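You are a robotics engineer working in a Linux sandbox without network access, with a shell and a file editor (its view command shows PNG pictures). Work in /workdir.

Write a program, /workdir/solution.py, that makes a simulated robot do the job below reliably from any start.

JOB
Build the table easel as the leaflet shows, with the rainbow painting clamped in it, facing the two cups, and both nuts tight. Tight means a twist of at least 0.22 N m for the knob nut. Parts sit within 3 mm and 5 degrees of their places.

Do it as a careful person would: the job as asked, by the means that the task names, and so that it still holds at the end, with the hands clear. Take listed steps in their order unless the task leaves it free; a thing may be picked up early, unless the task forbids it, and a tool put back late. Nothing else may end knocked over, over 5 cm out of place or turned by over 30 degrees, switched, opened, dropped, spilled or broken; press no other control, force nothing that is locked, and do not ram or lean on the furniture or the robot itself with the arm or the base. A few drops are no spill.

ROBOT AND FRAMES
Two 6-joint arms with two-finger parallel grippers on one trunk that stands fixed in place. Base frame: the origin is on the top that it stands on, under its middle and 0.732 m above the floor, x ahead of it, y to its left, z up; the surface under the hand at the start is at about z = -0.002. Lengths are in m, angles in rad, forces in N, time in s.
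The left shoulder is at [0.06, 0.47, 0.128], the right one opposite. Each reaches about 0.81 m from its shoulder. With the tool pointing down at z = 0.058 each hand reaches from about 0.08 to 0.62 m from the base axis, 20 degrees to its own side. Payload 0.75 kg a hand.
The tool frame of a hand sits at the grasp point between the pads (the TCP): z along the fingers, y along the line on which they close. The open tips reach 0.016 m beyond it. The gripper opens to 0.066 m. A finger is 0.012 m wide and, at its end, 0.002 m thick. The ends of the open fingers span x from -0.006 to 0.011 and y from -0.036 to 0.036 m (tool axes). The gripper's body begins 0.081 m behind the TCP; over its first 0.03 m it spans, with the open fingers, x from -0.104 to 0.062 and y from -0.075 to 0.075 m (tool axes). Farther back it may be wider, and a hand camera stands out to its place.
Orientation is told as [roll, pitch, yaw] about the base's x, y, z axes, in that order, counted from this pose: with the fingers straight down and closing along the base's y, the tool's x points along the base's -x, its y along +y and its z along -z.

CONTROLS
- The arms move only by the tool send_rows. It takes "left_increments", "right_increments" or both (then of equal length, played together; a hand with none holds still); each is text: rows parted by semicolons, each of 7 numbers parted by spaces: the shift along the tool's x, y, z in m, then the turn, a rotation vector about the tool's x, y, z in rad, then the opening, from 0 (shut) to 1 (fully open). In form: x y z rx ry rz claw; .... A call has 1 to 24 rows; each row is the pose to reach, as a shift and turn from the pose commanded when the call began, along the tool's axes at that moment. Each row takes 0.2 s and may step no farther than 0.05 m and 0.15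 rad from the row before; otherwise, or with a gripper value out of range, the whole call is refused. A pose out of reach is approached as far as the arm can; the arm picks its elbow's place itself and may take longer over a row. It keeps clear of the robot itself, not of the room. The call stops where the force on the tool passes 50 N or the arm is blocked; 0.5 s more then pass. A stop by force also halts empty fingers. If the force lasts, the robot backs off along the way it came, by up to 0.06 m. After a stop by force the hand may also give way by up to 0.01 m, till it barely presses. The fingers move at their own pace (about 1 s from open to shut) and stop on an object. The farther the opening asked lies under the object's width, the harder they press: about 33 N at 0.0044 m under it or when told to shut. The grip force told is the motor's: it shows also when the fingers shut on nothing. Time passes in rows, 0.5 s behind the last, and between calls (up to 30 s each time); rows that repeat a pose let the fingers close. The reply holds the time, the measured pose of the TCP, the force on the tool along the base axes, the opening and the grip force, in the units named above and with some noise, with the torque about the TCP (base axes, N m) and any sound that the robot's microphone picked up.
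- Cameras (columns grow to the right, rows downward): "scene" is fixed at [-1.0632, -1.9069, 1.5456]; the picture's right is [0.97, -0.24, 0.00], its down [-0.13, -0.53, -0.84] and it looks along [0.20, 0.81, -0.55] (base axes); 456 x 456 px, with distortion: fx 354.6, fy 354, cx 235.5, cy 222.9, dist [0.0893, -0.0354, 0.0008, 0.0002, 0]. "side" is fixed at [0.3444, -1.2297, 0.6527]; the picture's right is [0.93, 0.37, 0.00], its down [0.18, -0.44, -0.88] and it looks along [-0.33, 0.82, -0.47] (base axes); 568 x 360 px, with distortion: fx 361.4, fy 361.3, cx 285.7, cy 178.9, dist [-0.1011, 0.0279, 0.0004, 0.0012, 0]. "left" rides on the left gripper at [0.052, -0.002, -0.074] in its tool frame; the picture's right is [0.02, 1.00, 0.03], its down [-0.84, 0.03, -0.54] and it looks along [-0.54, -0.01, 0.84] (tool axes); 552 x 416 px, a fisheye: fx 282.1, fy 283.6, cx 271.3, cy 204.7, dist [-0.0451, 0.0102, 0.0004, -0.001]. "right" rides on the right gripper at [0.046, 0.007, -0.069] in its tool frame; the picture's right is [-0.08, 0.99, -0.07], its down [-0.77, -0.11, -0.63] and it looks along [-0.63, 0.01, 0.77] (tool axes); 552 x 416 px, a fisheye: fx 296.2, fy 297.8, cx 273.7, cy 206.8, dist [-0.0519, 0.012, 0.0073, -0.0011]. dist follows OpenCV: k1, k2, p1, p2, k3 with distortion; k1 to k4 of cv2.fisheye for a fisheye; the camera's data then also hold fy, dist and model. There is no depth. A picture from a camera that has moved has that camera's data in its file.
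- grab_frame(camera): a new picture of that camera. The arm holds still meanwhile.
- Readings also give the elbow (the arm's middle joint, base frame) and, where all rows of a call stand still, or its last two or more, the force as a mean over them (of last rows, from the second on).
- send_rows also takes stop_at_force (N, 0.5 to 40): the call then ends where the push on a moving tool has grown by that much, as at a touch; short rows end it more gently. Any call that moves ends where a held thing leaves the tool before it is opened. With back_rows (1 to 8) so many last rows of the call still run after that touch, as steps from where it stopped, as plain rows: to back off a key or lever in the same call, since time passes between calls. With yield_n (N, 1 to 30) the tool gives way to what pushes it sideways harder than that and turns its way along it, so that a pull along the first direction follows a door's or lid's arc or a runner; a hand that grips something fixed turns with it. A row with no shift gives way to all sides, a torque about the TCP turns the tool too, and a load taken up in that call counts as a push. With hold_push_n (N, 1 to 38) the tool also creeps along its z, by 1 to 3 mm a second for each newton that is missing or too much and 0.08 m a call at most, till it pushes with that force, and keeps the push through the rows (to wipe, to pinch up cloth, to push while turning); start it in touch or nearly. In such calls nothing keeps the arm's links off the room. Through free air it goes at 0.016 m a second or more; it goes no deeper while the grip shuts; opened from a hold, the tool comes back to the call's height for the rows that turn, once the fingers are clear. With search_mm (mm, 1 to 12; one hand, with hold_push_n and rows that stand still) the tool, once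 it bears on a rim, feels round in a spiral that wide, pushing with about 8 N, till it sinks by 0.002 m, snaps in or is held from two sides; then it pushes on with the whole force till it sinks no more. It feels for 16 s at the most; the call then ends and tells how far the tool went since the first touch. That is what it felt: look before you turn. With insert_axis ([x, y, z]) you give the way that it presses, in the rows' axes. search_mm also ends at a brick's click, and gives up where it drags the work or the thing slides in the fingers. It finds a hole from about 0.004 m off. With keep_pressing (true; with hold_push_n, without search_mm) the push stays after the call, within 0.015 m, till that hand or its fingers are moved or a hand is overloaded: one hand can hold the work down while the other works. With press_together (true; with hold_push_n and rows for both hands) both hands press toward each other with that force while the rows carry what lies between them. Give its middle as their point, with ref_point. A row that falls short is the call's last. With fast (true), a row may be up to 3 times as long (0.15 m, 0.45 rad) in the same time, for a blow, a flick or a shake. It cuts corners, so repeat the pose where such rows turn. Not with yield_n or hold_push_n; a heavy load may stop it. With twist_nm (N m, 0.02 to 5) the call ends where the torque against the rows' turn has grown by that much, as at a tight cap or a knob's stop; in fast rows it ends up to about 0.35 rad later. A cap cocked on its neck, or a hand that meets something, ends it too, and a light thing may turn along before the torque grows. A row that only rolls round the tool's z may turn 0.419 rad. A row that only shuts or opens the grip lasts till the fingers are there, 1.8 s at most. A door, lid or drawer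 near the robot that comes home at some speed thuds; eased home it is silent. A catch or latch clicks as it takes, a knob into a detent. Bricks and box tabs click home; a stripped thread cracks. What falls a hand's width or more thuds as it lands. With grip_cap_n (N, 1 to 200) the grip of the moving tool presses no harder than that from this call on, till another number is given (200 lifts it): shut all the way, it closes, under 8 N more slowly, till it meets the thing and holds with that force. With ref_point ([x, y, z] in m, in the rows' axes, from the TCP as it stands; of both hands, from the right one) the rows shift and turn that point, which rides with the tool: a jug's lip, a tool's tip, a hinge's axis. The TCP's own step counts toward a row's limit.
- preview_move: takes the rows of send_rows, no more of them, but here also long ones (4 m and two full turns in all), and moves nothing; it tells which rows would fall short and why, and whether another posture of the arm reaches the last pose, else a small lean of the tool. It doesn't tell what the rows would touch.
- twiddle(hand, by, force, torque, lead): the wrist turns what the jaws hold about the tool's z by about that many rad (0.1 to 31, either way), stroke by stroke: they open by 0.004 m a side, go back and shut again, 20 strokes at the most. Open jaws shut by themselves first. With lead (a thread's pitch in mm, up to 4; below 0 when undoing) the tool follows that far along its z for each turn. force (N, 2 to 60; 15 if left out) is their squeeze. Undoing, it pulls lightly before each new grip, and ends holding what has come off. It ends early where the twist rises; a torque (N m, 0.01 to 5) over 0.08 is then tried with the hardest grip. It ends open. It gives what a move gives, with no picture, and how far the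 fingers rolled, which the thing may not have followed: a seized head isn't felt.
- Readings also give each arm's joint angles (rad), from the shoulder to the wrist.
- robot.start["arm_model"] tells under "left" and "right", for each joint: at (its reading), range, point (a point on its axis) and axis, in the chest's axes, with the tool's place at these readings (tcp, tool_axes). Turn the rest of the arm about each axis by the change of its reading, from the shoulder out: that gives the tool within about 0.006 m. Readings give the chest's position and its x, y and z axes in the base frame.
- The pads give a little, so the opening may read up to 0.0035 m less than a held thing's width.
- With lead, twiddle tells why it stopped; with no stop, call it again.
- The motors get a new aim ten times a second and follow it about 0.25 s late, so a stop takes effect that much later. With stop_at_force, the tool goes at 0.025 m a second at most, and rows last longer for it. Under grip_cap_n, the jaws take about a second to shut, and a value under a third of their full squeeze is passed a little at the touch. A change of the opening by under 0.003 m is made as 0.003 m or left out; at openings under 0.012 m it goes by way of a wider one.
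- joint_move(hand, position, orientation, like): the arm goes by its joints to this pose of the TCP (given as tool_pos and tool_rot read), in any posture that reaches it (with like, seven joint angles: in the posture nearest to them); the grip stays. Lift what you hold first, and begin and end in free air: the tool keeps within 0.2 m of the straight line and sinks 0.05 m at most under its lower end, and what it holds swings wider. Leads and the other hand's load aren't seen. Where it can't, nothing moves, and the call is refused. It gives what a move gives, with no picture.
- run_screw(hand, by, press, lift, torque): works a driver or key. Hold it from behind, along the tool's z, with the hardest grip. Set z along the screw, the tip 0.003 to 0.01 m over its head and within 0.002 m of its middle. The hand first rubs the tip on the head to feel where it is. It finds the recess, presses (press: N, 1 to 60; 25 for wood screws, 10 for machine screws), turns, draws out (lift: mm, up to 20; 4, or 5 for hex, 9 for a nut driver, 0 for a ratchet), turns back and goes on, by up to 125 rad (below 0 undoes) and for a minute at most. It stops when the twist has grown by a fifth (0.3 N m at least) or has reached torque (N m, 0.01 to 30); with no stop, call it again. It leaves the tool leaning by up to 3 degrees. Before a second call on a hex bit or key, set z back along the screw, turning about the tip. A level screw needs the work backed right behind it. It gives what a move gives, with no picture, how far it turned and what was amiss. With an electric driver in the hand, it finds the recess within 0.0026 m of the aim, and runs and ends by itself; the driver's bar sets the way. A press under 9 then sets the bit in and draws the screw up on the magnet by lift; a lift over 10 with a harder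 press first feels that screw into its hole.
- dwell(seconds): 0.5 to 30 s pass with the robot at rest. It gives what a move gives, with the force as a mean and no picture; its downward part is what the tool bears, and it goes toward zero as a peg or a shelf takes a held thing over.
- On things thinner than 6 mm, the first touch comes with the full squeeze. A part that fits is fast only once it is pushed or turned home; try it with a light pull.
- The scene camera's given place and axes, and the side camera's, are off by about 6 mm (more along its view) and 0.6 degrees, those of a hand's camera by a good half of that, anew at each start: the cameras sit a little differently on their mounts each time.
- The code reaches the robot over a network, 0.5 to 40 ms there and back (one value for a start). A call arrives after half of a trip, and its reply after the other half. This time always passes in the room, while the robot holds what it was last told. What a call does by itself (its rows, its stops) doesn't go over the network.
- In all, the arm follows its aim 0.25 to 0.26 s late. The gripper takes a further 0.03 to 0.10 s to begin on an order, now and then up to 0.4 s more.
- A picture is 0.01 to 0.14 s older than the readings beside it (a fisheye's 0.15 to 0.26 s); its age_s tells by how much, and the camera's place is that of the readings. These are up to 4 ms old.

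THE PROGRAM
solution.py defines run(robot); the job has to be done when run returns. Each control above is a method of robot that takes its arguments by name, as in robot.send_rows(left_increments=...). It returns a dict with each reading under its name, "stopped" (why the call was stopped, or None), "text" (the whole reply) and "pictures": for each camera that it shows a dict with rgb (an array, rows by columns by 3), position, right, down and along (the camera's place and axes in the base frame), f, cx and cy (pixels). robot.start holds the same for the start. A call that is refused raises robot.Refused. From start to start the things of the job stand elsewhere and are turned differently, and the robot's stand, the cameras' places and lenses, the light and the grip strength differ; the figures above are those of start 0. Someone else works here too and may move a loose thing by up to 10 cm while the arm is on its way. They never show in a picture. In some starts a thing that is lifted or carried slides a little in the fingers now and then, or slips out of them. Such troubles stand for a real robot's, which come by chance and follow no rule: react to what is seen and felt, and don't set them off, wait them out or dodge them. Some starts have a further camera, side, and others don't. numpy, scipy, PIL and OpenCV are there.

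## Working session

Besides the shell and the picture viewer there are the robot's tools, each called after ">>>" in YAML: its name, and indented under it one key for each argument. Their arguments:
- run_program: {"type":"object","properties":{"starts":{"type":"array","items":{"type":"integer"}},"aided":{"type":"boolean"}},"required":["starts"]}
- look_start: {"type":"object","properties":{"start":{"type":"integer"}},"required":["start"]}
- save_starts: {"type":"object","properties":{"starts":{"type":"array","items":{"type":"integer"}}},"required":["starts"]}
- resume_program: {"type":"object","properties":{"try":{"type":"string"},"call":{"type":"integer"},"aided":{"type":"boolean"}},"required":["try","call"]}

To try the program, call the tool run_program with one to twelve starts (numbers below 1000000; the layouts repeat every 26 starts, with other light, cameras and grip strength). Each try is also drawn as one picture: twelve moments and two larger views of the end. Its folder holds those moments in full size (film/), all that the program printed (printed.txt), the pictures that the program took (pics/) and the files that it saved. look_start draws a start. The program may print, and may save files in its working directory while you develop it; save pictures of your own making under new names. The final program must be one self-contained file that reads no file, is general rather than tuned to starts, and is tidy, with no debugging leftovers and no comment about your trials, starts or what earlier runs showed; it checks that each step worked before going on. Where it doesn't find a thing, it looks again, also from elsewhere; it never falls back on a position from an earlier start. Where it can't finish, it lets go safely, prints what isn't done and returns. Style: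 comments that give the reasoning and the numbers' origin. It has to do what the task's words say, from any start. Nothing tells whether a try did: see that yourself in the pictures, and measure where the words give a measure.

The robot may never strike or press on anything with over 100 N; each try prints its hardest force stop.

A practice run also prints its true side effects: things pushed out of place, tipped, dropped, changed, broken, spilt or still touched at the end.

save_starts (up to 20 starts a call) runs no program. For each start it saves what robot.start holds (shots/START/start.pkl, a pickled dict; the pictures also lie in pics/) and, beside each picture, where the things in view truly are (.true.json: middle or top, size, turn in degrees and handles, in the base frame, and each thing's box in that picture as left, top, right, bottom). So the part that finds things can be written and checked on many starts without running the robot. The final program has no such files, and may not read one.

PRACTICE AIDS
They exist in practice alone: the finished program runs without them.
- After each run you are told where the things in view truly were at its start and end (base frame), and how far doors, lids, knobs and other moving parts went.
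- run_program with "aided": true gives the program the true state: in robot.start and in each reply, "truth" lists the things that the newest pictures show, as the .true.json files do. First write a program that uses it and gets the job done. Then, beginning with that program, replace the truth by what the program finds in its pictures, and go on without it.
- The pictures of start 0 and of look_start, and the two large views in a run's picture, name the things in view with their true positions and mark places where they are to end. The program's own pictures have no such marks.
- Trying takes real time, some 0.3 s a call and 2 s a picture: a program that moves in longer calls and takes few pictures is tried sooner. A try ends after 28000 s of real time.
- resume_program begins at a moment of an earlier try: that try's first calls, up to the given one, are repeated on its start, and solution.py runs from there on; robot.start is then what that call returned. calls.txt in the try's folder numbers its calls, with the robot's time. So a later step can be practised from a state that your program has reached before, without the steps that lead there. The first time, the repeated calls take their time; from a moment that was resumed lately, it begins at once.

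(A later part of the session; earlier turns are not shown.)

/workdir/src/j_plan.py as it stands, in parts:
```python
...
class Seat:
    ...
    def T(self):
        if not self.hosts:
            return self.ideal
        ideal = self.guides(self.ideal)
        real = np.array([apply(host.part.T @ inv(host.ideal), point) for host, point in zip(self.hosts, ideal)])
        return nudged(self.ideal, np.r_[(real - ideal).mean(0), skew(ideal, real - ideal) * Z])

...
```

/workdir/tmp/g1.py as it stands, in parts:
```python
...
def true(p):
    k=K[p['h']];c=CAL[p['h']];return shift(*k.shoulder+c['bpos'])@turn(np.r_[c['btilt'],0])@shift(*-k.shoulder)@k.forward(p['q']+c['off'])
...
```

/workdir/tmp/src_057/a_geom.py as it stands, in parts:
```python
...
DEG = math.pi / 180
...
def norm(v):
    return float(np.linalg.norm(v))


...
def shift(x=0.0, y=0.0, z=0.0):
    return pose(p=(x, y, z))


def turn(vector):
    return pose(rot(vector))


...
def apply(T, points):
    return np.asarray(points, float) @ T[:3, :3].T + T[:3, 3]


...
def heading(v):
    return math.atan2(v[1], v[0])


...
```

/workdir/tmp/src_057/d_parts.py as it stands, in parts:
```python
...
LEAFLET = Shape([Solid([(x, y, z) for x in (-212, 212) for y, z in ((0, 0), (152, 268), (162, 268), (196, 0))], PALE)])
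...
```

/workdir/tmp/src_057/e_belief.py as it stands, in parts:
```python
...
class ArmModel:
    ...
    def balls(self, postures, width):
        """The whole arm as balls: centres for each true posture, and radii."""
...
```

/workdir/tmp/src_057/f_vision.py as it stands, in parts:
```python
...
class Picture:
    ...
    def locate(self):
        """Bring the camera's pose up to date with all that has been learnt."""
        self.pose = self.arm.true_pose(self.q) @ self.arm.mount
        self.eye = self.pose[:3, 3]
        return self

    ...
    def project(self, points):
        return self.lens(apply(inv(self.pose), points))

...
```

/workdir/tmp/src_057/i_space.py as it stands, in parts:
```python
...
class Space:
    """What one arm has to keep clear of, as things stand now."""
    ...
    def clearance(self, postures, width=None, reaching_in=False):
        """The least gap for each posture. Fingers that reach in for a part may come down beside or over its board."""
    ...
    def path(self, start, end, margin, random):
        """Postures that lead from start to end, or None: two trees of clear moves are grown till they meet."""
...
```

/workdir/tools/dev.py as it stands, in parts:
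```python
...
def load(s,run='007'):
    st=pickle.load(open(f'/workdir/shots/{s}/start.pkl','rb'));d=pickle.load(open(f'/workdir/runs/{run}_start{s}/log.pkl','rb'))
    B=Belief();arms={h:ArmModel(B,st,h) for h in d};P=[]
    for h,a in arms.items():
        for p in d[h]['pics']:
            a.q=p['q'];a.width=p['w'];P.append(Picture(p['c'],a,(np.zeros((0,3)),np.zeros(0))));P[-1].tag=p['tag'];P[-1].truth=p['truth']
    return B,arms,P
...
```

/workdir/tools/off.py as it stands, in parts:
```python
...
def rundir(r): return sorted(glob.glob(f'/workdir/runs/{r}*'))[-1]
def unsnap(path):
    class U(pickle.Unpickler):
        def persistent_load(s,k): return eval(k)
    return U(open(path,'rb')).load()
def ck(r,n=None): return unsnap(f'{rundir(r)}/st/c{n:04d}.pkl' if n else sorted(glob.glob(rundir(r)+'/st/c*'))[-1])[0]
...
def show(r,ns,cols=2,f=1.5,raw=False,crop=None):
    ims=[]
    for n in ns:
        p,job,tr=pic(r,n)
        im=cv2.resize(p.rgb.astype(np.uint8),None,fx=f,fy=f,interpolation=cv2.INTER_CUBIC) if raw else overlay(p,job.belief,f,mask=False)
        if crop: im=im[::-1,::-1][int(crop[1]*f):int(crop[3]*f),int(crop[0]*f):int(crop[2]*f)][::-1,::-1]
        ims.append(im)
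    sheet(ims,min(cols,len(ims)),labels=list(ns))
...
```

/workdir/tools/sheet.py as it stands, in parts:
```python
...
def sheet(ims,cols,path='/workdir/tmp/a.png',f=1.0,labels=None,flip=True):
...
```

View /workdir/tmp/a.png

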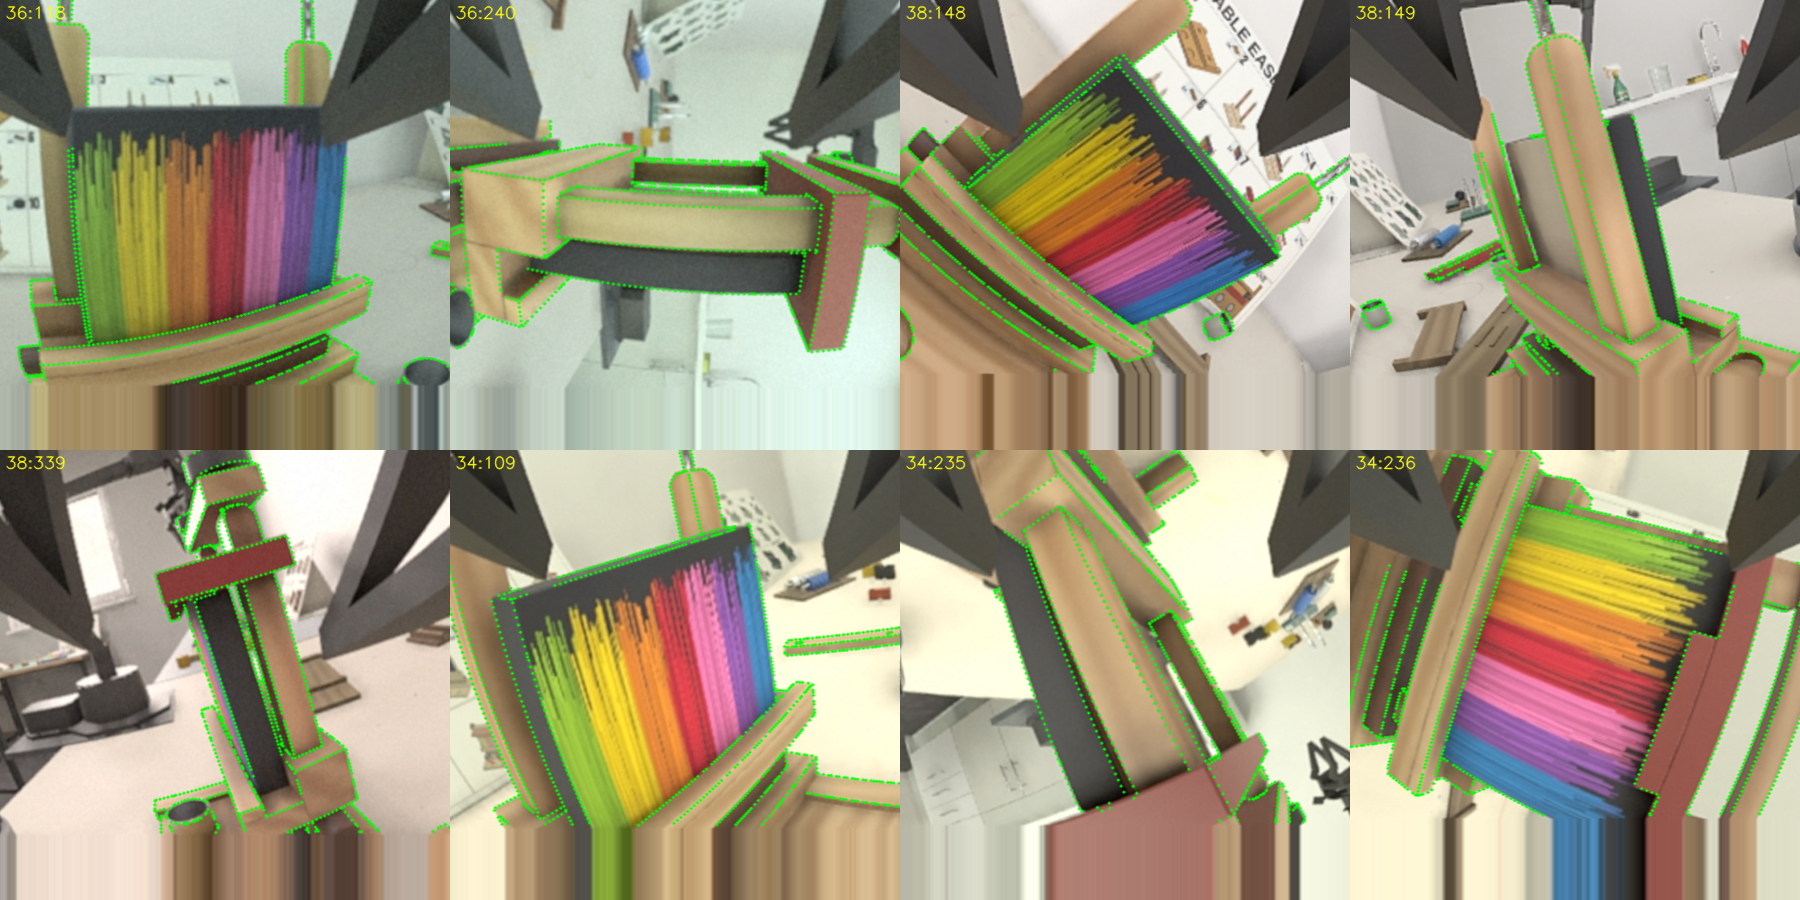

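```bash
cd /workdir && tools/lq 059_start138 2560 2870 2 | grep -vE "cand|glide|fit [^c]|fit cl" | cut -c1-125 | awk '{k=$2" "$3; if (k=="fit cup") {if ($1==l) next; l=$1}; print}' | tail -62; grep -n "def frame" -A5 src/a_geom.py
```

```text
2641 pull 0.09 [0.25] 26.3
2642 pull 0.09 [0.28] 26.3
2643 pull 0.09 [0.3] 26.3
2644 pull 0.09 [0.37] 26.3
2645 pull 0.09 [0.37] 26.3
2645 stroke 8 1.14 26.3 [-1.02 -0.95 12.01] TRUE [-0.3 -2.9 1.8] tilt 1
2654 look_at nut 0.74 [0.49 0.11 0.68] TRUE [ 0.4 -1.8 0.8] tilt 1
2656 look_at peg 0.77 [1.27 0.8 1.99] TRUE [1.6 1.2 0.1] tilt 86
2656 press right [-0.54 -0.54 0.64]
2675 fit cup 0.1 38 0.72 0.5
2675 look_at peg 0.96 [0.26 0.13 3.89] TRUE [ 0.9 -1.1 0.1] tilt 87
2680 look_at peg 0.99 [0.45 0.05 3.34] TRUE [-0.3 -0.6 0.1] tilt 87
2683 fit cup 0.1 68 0.89 0.6
2683 lost cup 0.55
2685 fit cup 0.1 57 0.82 1.2
2687 fit cup 0.1 50 0.83 0.6
2692 identified cup True [ 469.38 -301.86 12.64] [ 0.02 -0.03 -1. ] [([0.27, -0.33, 0.01], 128.0, 0), ([0.46, -0.30, 0.01], -
2692 fetch cup direct inf by table 15.19 here 1.27 finish 0.27
2692 take right cup [ 0. 0. 14.] [0. 0. 1.] [0. 1. 0.]
2695 fit cup 0.1 100 0.64 0.7
2697 fit cup 0.1 103 0.85 1.2
2702 gone [-0.83 -0.12 -1.28 -4.21 6.1 -2.09] width 32.6
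2704 fit cup 0.7 70 0.83 1.5
2707 fit cup 0.7 71 0.84 0.7
2716 fit cup 0.1 99 0.71 2.9
2716 fetch cup direct inf by table 8.46 here 1.24 finish 0.27
2716 take right cup [ 0. 0. 11.81] [-0.71 0. 0.71] [-0.71 0. -0.71]
2719 fit cup 0.1 74 0.67 0.7
2721 TROUBLE something is in the right hand's way
2735 fit cup 0.1 62 0.9 1.8
2735 identified cup True [ 469.77 -335.38 14. ] [ 0.03 0.04 -1. ] [([0.27, -0.33, 0.01], 128.0, 0), ([0.46, -0.33, 0.01], -13
2735 fetch cup direct inf by table 9.47 here 1.28 finish 0.30
2735 take right cup [ 0. 0. 11.94] [-0.5 0. 0.87] [-0.87 0. -0.5 ]
2738 SAID send_rows ['stopped in row 15 (right hand): the force on the tool passed its limit at 59 N (the readings are from a
2738 TROUBLE the right arm was stopped: stopped in row 15 (right hand): the force on the tool passed its limit at 59 N (the r
2743 fit cup 0.1 39 1.0 0.8
2748 fit cup 0.1 129 0.62 2.7
2762 fetch cup direct 0.56 by table 4.29 here 0.25 finish 0.30
2762 take right cup [ 0. 0. 22.] [ 0.13 -0.22 -0.97] [ 0.48 -0.84 0.26]
2766 fit cup 0.1 66 0.54 2.2
2767 fit cup 0.1 68 0.61 1.9
2772 gone [ 0.26 -2.06 -1.46 -0.35 1.17 -6.23] width 32.9
2774 fit cup 0.7 105 0.92 0.9
2777 fit cup 0.7 106 0.77 1.1
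2781 fit cup 0.7 67 0.75 1.4
2792 fit cup 0.7 40 0.86 1.7
2800 fit cup 0.7 16 0.65 3.4
2811 fit cup 0.7 77 0.66 4.1
2818 entered 4.3 of 4.7
2821 short [ 0.78 1.83 10.54]
2829 fit cup 0.1 87 0.91 0.6
2829 look_at cup 0.91 [-0.2 0.12 1.4 ] TRUE [-0.1 -0.8 0.2] tilt 0
2841 identified cup True [ 469.19 -335.2 13.69] [-0.03 -0.02 -1. ] [([0.19, 0.03, 0.01], -139.0, 0), ([0.46, -0.33, 0.01], -1
2841 fetch cup direct inf by table 9.54 here 1.30 finish 0.28
2841 take right cup [ 0. 0. 11.94] [-0.5 0. 0.87] [-0.87 0. -0.5 ]
2845 fit cup 0.1 71 0.8 1.7
2848 fit cup 0.1 72 0.87 1.7
2854 gone [ 3.73 0.18 13.69 3.68 -7.49 1.48] width 45.9
2854 TROUBLE the fingers didn't close on the cup
2860 fit cup 0.1 70 0.76 4.0
2864 SAID send_rows ['stopped in row 16 (right hand): the force on the tool passed its limit at 50 N (the readings are from a
2864 TROUBLE the right arm was stopped: stopped in row 16 (right hand): the force on the tool passed its limit at 50 N (the r
96:def frame(z, x):
97-    """Rotation with this z axis, and its x axis as near to x as can be."""
98-    z = unit(z)
99-    y = unit(np.cross(z, x))
100-    return np.column_stack([np.cross(y, z), y, z])
101-
```

```bash
cd /workdir && tools/lg 059_start138 2683 2740 2 | grep -E "PIC|cand|settle|SAID" | cut -c1-70 | awk '/cand/{if ($NF<0.5) next} {print}' | tr -s ' ' | tr '\n' ';'; echo; tools/lg 059_start138 2854 2870 1 | cut -c1-100 | tr -s ' '| tr '\n' ';'; ls runs/059_start138/st | grep c2[6-9] | tr '\n' ' '; grep -E "^ *(2737|2738|2863|2864)\b" runs/059_start138/calls.txt | cut -c1-200
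```

```text
2683 PIC 257 right;2683 cup cand 0.95 [ 469. -300. 15.] 0 0.59;2685 PIC 258 right;2685 cup cand 0.94 [ 536. -264. 30.] 147 0.54;2685 cup cand 0.93 [ 531. -250. 17.] 158 0.6;2685 cup cand 0.93 [ 533. -250. 17.] -24 0.56;2685 cup cand 0.91 [ 526. -303. 17.] -171 0.52;2685 cup cand 0.86 [ 470. -300. 13.] 0 0.67;2685 cup cand 0.86 [ 470. -300. 15.] 0 0.63;2685 cup cand 0.82 [ 487. -320. 26.] 0 0.51;2685 cup cand 0.81 [ 487. -320. 28.] 0 0.51;2685 cup cand 0.79 [ 307. -345. 15.] 0 0.55;2685 cup cand 0.79 [ 325. -240. 26.] 0 0.64;2685 cup cand 0.78 [ 335. -242. 28.] 0 0.66;2685 cup cand 0.77 [ 320. -232. 13.] 0 0.52;2685 cup cand 0.75 [ 325. -347. 28.] 0 0.52;2685 cup cand 0.75 [ 310. -225. 15.] 0 0.52;2685 cup cand 0.73 [ 330. -347. 26.] 0 0.56;2685 cup cand 0.73 [ 295. -340. 26.] 0 0.62;2687 PIC 259 right;2689 PIC 260 right;2692 PIC 261 right;2692 cup cand 0.94 [ 471. -301. 15.] 0 0.54;2692 cup cand 0.91 [ 471. -301. 13.] 0 0.64;2692 cup cand 0.85 [ 481. -298. 26.] 0 0.6;2692 cup cand 0.84 [ 481. -298. 28.] 0 0.59;2692 cup cand 0.76 [ 501. -299. 17.] -13 0.5;2692 cup cand 0.68 [ 499. -286. 17.] 32 0.52;2692 cup cand 0.19 [ 446. -296. 26.] 0 0.57;2695 PIC 262 right;2696 settle 1 0.6 0.9;2697 PIC 263 right;2704 PIC 264 right;2707 PIC 265 right;2708 settle 1 1.1 0.6;2716 PIC 266 right;2716 cup cand 0.93 [ 470. -335. 13.] 0 0.71;2719 PIC 267 right;2724 PIC 268 left;2728 PIC 269 right;2728 cup cand 0.95 [ 469. -336. 15.] 0 0.76;2728 cup cand 0.93 [ 466. -341. 28.] 0 0.7;2728 cup cand 0.93 [ 472. -241. 30.] 0 0.52;2728 cup cand 0.92 [ 599. -367. 17.] 105 0.55;2728 cup cand 0.92 [ 469. -336. 13.] 0 0.81;2728 cup cand 0.91 [ 599. -369. 17.] -76 0.53;2728 cup cand 0.9 [ 473. -248. 30.] -171 0.51;2728 cup cand 0.9 [ 520. -338. 17.] 21 0.59;2728 cup cand 0.9 [ 508. -344. 30.]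 -150 0.59;2728 cup cand 0.89 [ 589. -370. 30.] 105 0.51;2728 cup cand 0.88 [ 466. -341. 26.] 0 0.72;2728 cup cand 0.76 [ 626. -318. 13.] 0 0.54;2728 cup cand 0.76 [ 621. -301. 15.] 0 0.5;2728 cup cand 0.75 [ 609. -308. 28.] 0 0.59;2728 cup cand 0.74 [ 611. -323. 26.] 0 0.59;2728 cup cand 0.73 [ 611. -276. 15.] 0 0.52;2728 cup cand 0.73 [ 611. -276. 13.] 0 0.53;2728 cup cand 0.72 [ 599. -283. 28.] 0 0.59;2728 cup cand 0.71 [ 601. -286. 26.] 0 0.57;2730 PIC 270 right;2733 PIC 271 right;2735 PIC 272 right;2735 cup cand 0.95 [ 470. -335. 15.] 0 0.66;2735 cup cand 0.95 [ 470. -335. 13.] 0 0.8;2735 cup cand 0.93 [ 462. -335. 28.] 0 0.64;2735 cup cand 0.91 [ 460. -338. 26.] 0 0.73;2735 cup cand 0.88 [ 485. -339. 17.] 74 0.5;2735 cup cand 0.84 [ 488. -335. 17.] -13 0.5;2738 SAID send_rows ['stopped in row 15 (right hand): the force on the;
2854 gone [ 3.73 0.18 13.69 3.68 -7.49 1.48] width 45.9;2854 TROUBLE the fingers didn't close on the cup;2856 MARK fit the cups real 3190 cpu 348 clock 3248.2 rss 634;2860 PIC 290 right;2860 MARK cup real 3197 cpu 350 clock 3255.6 rss 634;2863 PIC 291 right;2864 SAID send_rows ['stopped in row 16 (right hand): the force on the tool passed its limit at 50 N;2864 TROUBLE the right arm was stopped: stopped in row 16 (right hand): the force on the tool passed;2864 MARK fit the cups real 3207 cpu 351 clock 3269.2 rss 634;2868 PIC 292 right;2868 MARK cup real 3213 cpu 353 clock 3275.6 rss 634;2870 PIC 293 right;c2680.pkl c2721.pkl c2724.pkl c2738.pkl c2743.pkl c2829.pkl c2856.pkl c2860.pkl c2864.pkl c2868.pkl 2737 3014.4 s send_rows
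2738 3017.9 s send_rows
2863 3264.2 s grab_frame
2864 3269.2 s send_rows
```

```bash
cd /workdir && cat > tmp/t3.py <<'EOF'
from off import *
for c in (2721,2738,2856,2864):
    job=ck('059_start138',c);a=job.arms[1];C,r=a.balls(a.posture,a.width);C=C[0]
    print(c,a.T[:3,3],a.T[:3,2],a.posture,'clear',Space(a,job.ground).clearance(a.posture)*1e3,'lowest',C[(C[:,2]-r).argsort()[[0]]],'far',C[C[:,0].argmax()])
print([(b.T[:2,3],heading(b.T[:3,0])/DEG,b.size) for b in job.belief.fixed if b.shape is LEAFLET])
show('059_start138',[258,260,267,291],cols=4,f=.9,raw=True)
EOF
tools/py tmp/t3.py; python3 - <<'EOF'
import json,glob
s=set()
for f in glob.glob('/workdir/shots/8/pics/*.true.json'):
    d=json.load(open(f));d=d if isinstance(d,list) else d.get('things',d)
    for t in d:
        if t['name'] in('leaflet',) or t['centre'][1]<-.5: s.add((t['name'],tuple(t['centre']),tuple(t['size']),t['yaw']))
print(sorted(s)[:8])
EOF
```

```text
2721 [ 0.49 -0.36  0.08] [-0.45  0.53 -0.72] [0.01 0.67 1.25 0.57 1.74 0.78] clear [19.55] lowest [[ 0.46 -0.37  0.07]] far [ 0.6  -0.47  0.1 ]
2738 [ 0.48 -0.3   0.11] [-0.38 -0.03 -0.93] [0.33 0.64 1.09 0.1  1.8  0.29] clear [20.11] lowest [[ 0.08 -0.46  0.15]] far [ 0.62 -0.31  0.19]
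2856 [ 0.49 -0.34  0.07] [-0.54  0.02 -0.84] [0.23 0.8  0.96 0.15 1.93 0.25] clear [20.44] lowest [[ 0.48 -0.36  0.06]] far [ 0.64 -0.33  0.12]
2864 [ 0.52 -0.28  0.14] [-0.23  0.55 -0.8 ] [0.15 0.61 1.13 0.62 1.59 1.83] clear [28.37] lowest [[ 0.08 -0.46  0.15]] far [ 0.61 -0.32  0.19]
[(array([ 0.5 , -0.01]), -98.580411481843, np.float64(1.0072373235977072)), (array([ 0.44, -0.73]), -98.23734566560246, np.float64(1.0498063120535384))]
[]
```

View /workdir/tmp/a.png

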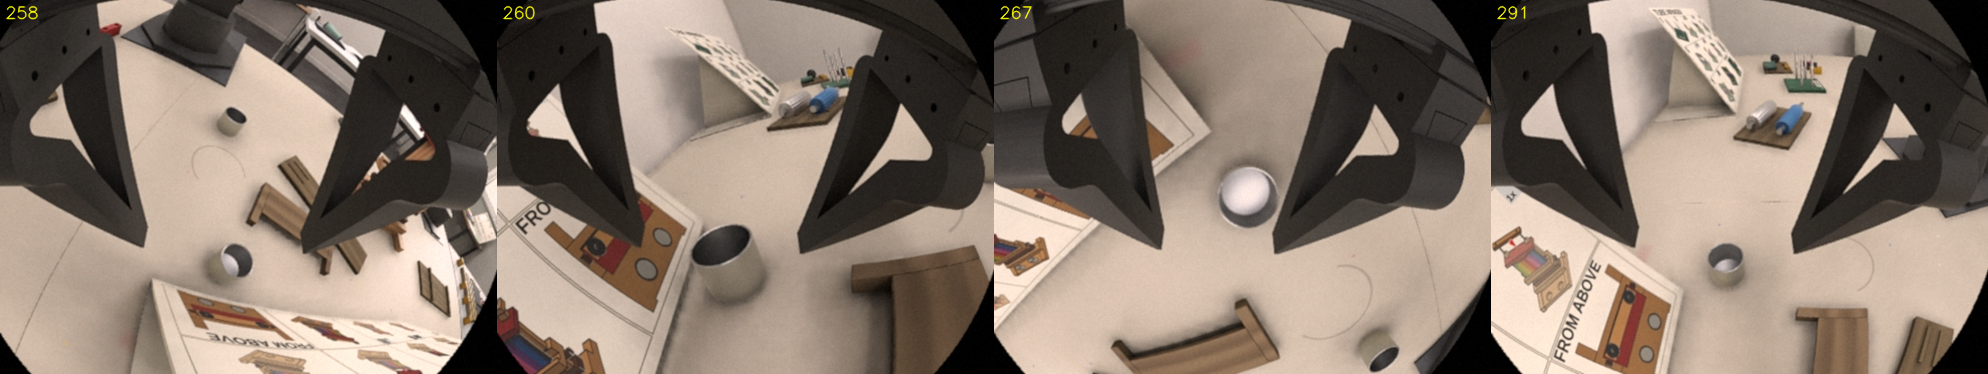

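```bash
cd /workdir && grep -n "LEAFLET\|DRAWING" -A1 src/d_parts.py; cat > tmp/t3.py <<'EOF'
from off import *
import re
for d in sorted(glob.glob('/workdir/runs/0[345][2358-9]_start*')):
    r=os.path.basename(d)
    if r[:3] not in('038','042','043','045','055','058','059'): continue
    L=[l for l in open(d+'/log.txt') if ' leaflet ' in l][:3]
    T=None
    for n in range(5,60):
        try: tr=pickle.load if 0 else unsnap(f'{d}/st/p{n:03d}.pkl')[2]
        except Exception as e: continue
        c=[t for t in tr if t['name']=='leaflet' and abs(t['centre'][1])<.35]
        if c: T=c[0];break
    if not T: print(r,'?');continue
    E=[np.array(re.findall(r'-?\d+\.\d*',l.split('leaflet')[1]),float) for l in L];e=min(E,key=lambda e:abs(e[2]))
    mid=apply(shift(e[1],e[2])@turn(e[3]*Z),LEAFLET.middle*e[4])
    print(r[:3]+r[9:],e[0],((mid[:2]-T['centre'][:2])*1e3).round(),round(e[3]/DEG-T['yaw']),round(e[4]-T['size'][0]/.419,2),end=' | ')
EOF
tools/py tmp/t3.py
```

```text
46:LEAFLET = Shape([Solid([(x, y, z) for x in (-212, 212) for y, z in ((0, 0), (152, 268), (162, 268), (196, 0))], PALE)])
47:DRAWING_COLUMNS, DRAWING_HEIGHTS = np.array([-150, -50, 50, 150]) * MM, np.array([42, 116, 181]) * MM
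48-
0380 0.8 [-5. -5.] 0 -0.01 | 0381 0.74 [-6. -2.] -1 -0.01 | 0382 0.67 [-12.   1.] 2 0.02 | 0383 0.71 [-2. -1.] 0 0.02 | 0384 0.79 [ 0. -1.] 0 0.01 | 0385 0.71 [ 2. -1.] -1 -0.02 | 04211 0.74 [-9.  0.] -2 -0.04 | 04212 0.78 [-11.  12.] 0 -0.02 | 04213 0.79 [0. 0.] -2 -0.02 | 04214 0.72 [ 5. -9.] -1 -0.01 | 0426 0.85 [1. 5.] 0 0.02 | 0427 0.67 [-9. 11.] 6 0.01 | 0429 0.8 [-1. -3.] -1 0.01 | 04315 0.84 [  5. -15.] -2 -0.01 | 04316 0.73 [-6.  5.] 2 0.0 | 04317 0.78 [-15.  -0.] 1 -0.01 | 04318 0.8 [-2. 12.] -1 -0.01 | 04319 0.76 [ -3. -13.] -3 -0.02 | 04321 0.81 [1. 2.] 1 -0.0 | 04322 0.82 [-9.  8.] 0 -0.0 | 045112 0.83 [1. 5.] 0 -0.0 | 045114 0.75 [ -0. -18.] -4 -0.04 | 045119 0.81 [ 6. -5.] -2 0.0 | 045124 0.81 [-1.  0.] 1 0.02 | 045127 0.81 [-8. -2.] -1 -0.02 | 045128 0.81 [-4.  3.] 2 -0.01 | 045129 0.69 [-11.   2.] 3 0.0 | 05510 0.74 [  3. -14.] -2 -0.0 | 055112 0.83 [1. 3.] -1 -0.0 | 055114 0.76 [  1. -26.] -3 -0.03 | 055119 0.8 [  3. -17.] -3 -0.02 | 055124 0.81 [-1.  1.] 2 0.02 | 05520 0.82 [-4. -2.] 0 -0.01 | 0558 0.82 [2. 6.] 1 0.01 | 058130 0.8 [-4. -3.] 1 0.0 | 058131 0.83 [-5.  2.] 1 -0.0 | 058134 0.68 [-4. -2.] 1 -0.0 | 058135 0.69 [1. 1.] 1 -0.03 | 058138 0.83 [2. 3.] -1 0.01 | 058140 0.75 [  1. -26.] -3 -0.03 | 058150 0.81 [-3. -1.] 1 -0.0 | 059134 0.69 [-3. -3.] 1 0.01 | 059136 0.69 [-13.   1.] -3 -0.02 | 059138 0.82 [1. 5.] 0 -0.0 | 059142 0.82 [-11.  13.] 0 -0.01 | 059143 0.8 [2. 3.] 0 -0.0 | 059147 0.76 [-15.  -1.] 1 -0.01 | 059150 0.81 [-3.  0.] 1 -0.0 | 
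```

```bash
cd /workdir && cat > tmp/t3.py <<'EOF'
from off import *
ims=[];labs=[]
for r in ['059_start138','059_start142','059_start136','059_start150','058_start130','058_start131','059_start143','058_start140']:
    job=ck(r);Ls=[b for b in job.belief.fixed if b.shape is LEAFLET];L=min(Ls,key=lambda b:abs(b.T[1,3]))
    print(r,[(b.T[:2,3],round(heading(b.T[:3,0])/DEG),round(b.size,2)) for b in Ls])
    best=None
    for n in range(1,60):
        try:p,j,tr=unsnap(f'{rundir(r)}/st/p{n:03d}.pkl')
        except Exception: continue
        c=[t for t in tr if t['name']=='leaflet' and abs(t['centre'][1])<.35]
        if c: t=c[0]
    T=shift(*t['centre'][:2])@turn(t['yaw']*DEG*Z)@shift(y=t['size'][1]/2)
    line=lambda d:apply(T,[(x,d,0) for x in np.arange(-.8,.8,.02)])
    for n in range(27,140):
        try:p,j,tr=unsnap(f'{rundir(r)}/st/p{n:03d}.pkl');p.locate()
        except Exception: continue
        P=apply(T,[(x,0,0) for x in np.arange(.26,.5,.02)]);u=p.project(P);s=((abs(u-[276,130])<[200,110]).all(1)/np.linalg.norm(P-p.eye,axis=1)).sum()*(p.eye[1]<-.15)
        if not best or s>best[0]: best=s,p
    p=best[1];im=p.rgb.astype(np.uint8).copy()
    for d,col in((0,(255,0,0)),(.05,(0,0,255))):
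        for u in p.project(line(d)): cv2.circle(im,(int(u[0]),int(u[1])),1,col,-1)
    ims.append(im);labs.append(r[-3:])
sheet(ims,4,labels=labs)
EOF
tools/py tmp/t3.py | sed 's/np.float64//g; s/array//g'
```

```text
059_start138 [(([ 0.5 , -0.01]), -99, (1.01)), (([ 0.44, -0.73]), -98, (1.05))]
059_start142 [(([0.52, 0.03]), -84, (0.99)), (([ 0.64, -0.9 ]), -79, (1.09))]
059_start136 [(([0.51, 0.03]), -95, (1.01)), (([ 0.51, -0.91]), -89, (1.1))]
059_start150 [(([ 0.46, -0.03]), -89, (1.0))]
058_start130 [(([ 0.51, -0.03]), -81, (1.0)), (([ 0.59, -0.94]), -84, (1.05))]
058_start131 [(([0.5 , 0.19]), -81, (0.98)), (([ 0.58, -0.7 ]), -85, (0.99))]
059_start143 [(([0.49, 0.05]), -90, (0.97)), (([ 0.49, -0.81]), -84, (1.04))]
058_start140 [(([ 0.52, -0.15]), -86, (1.05))]
```

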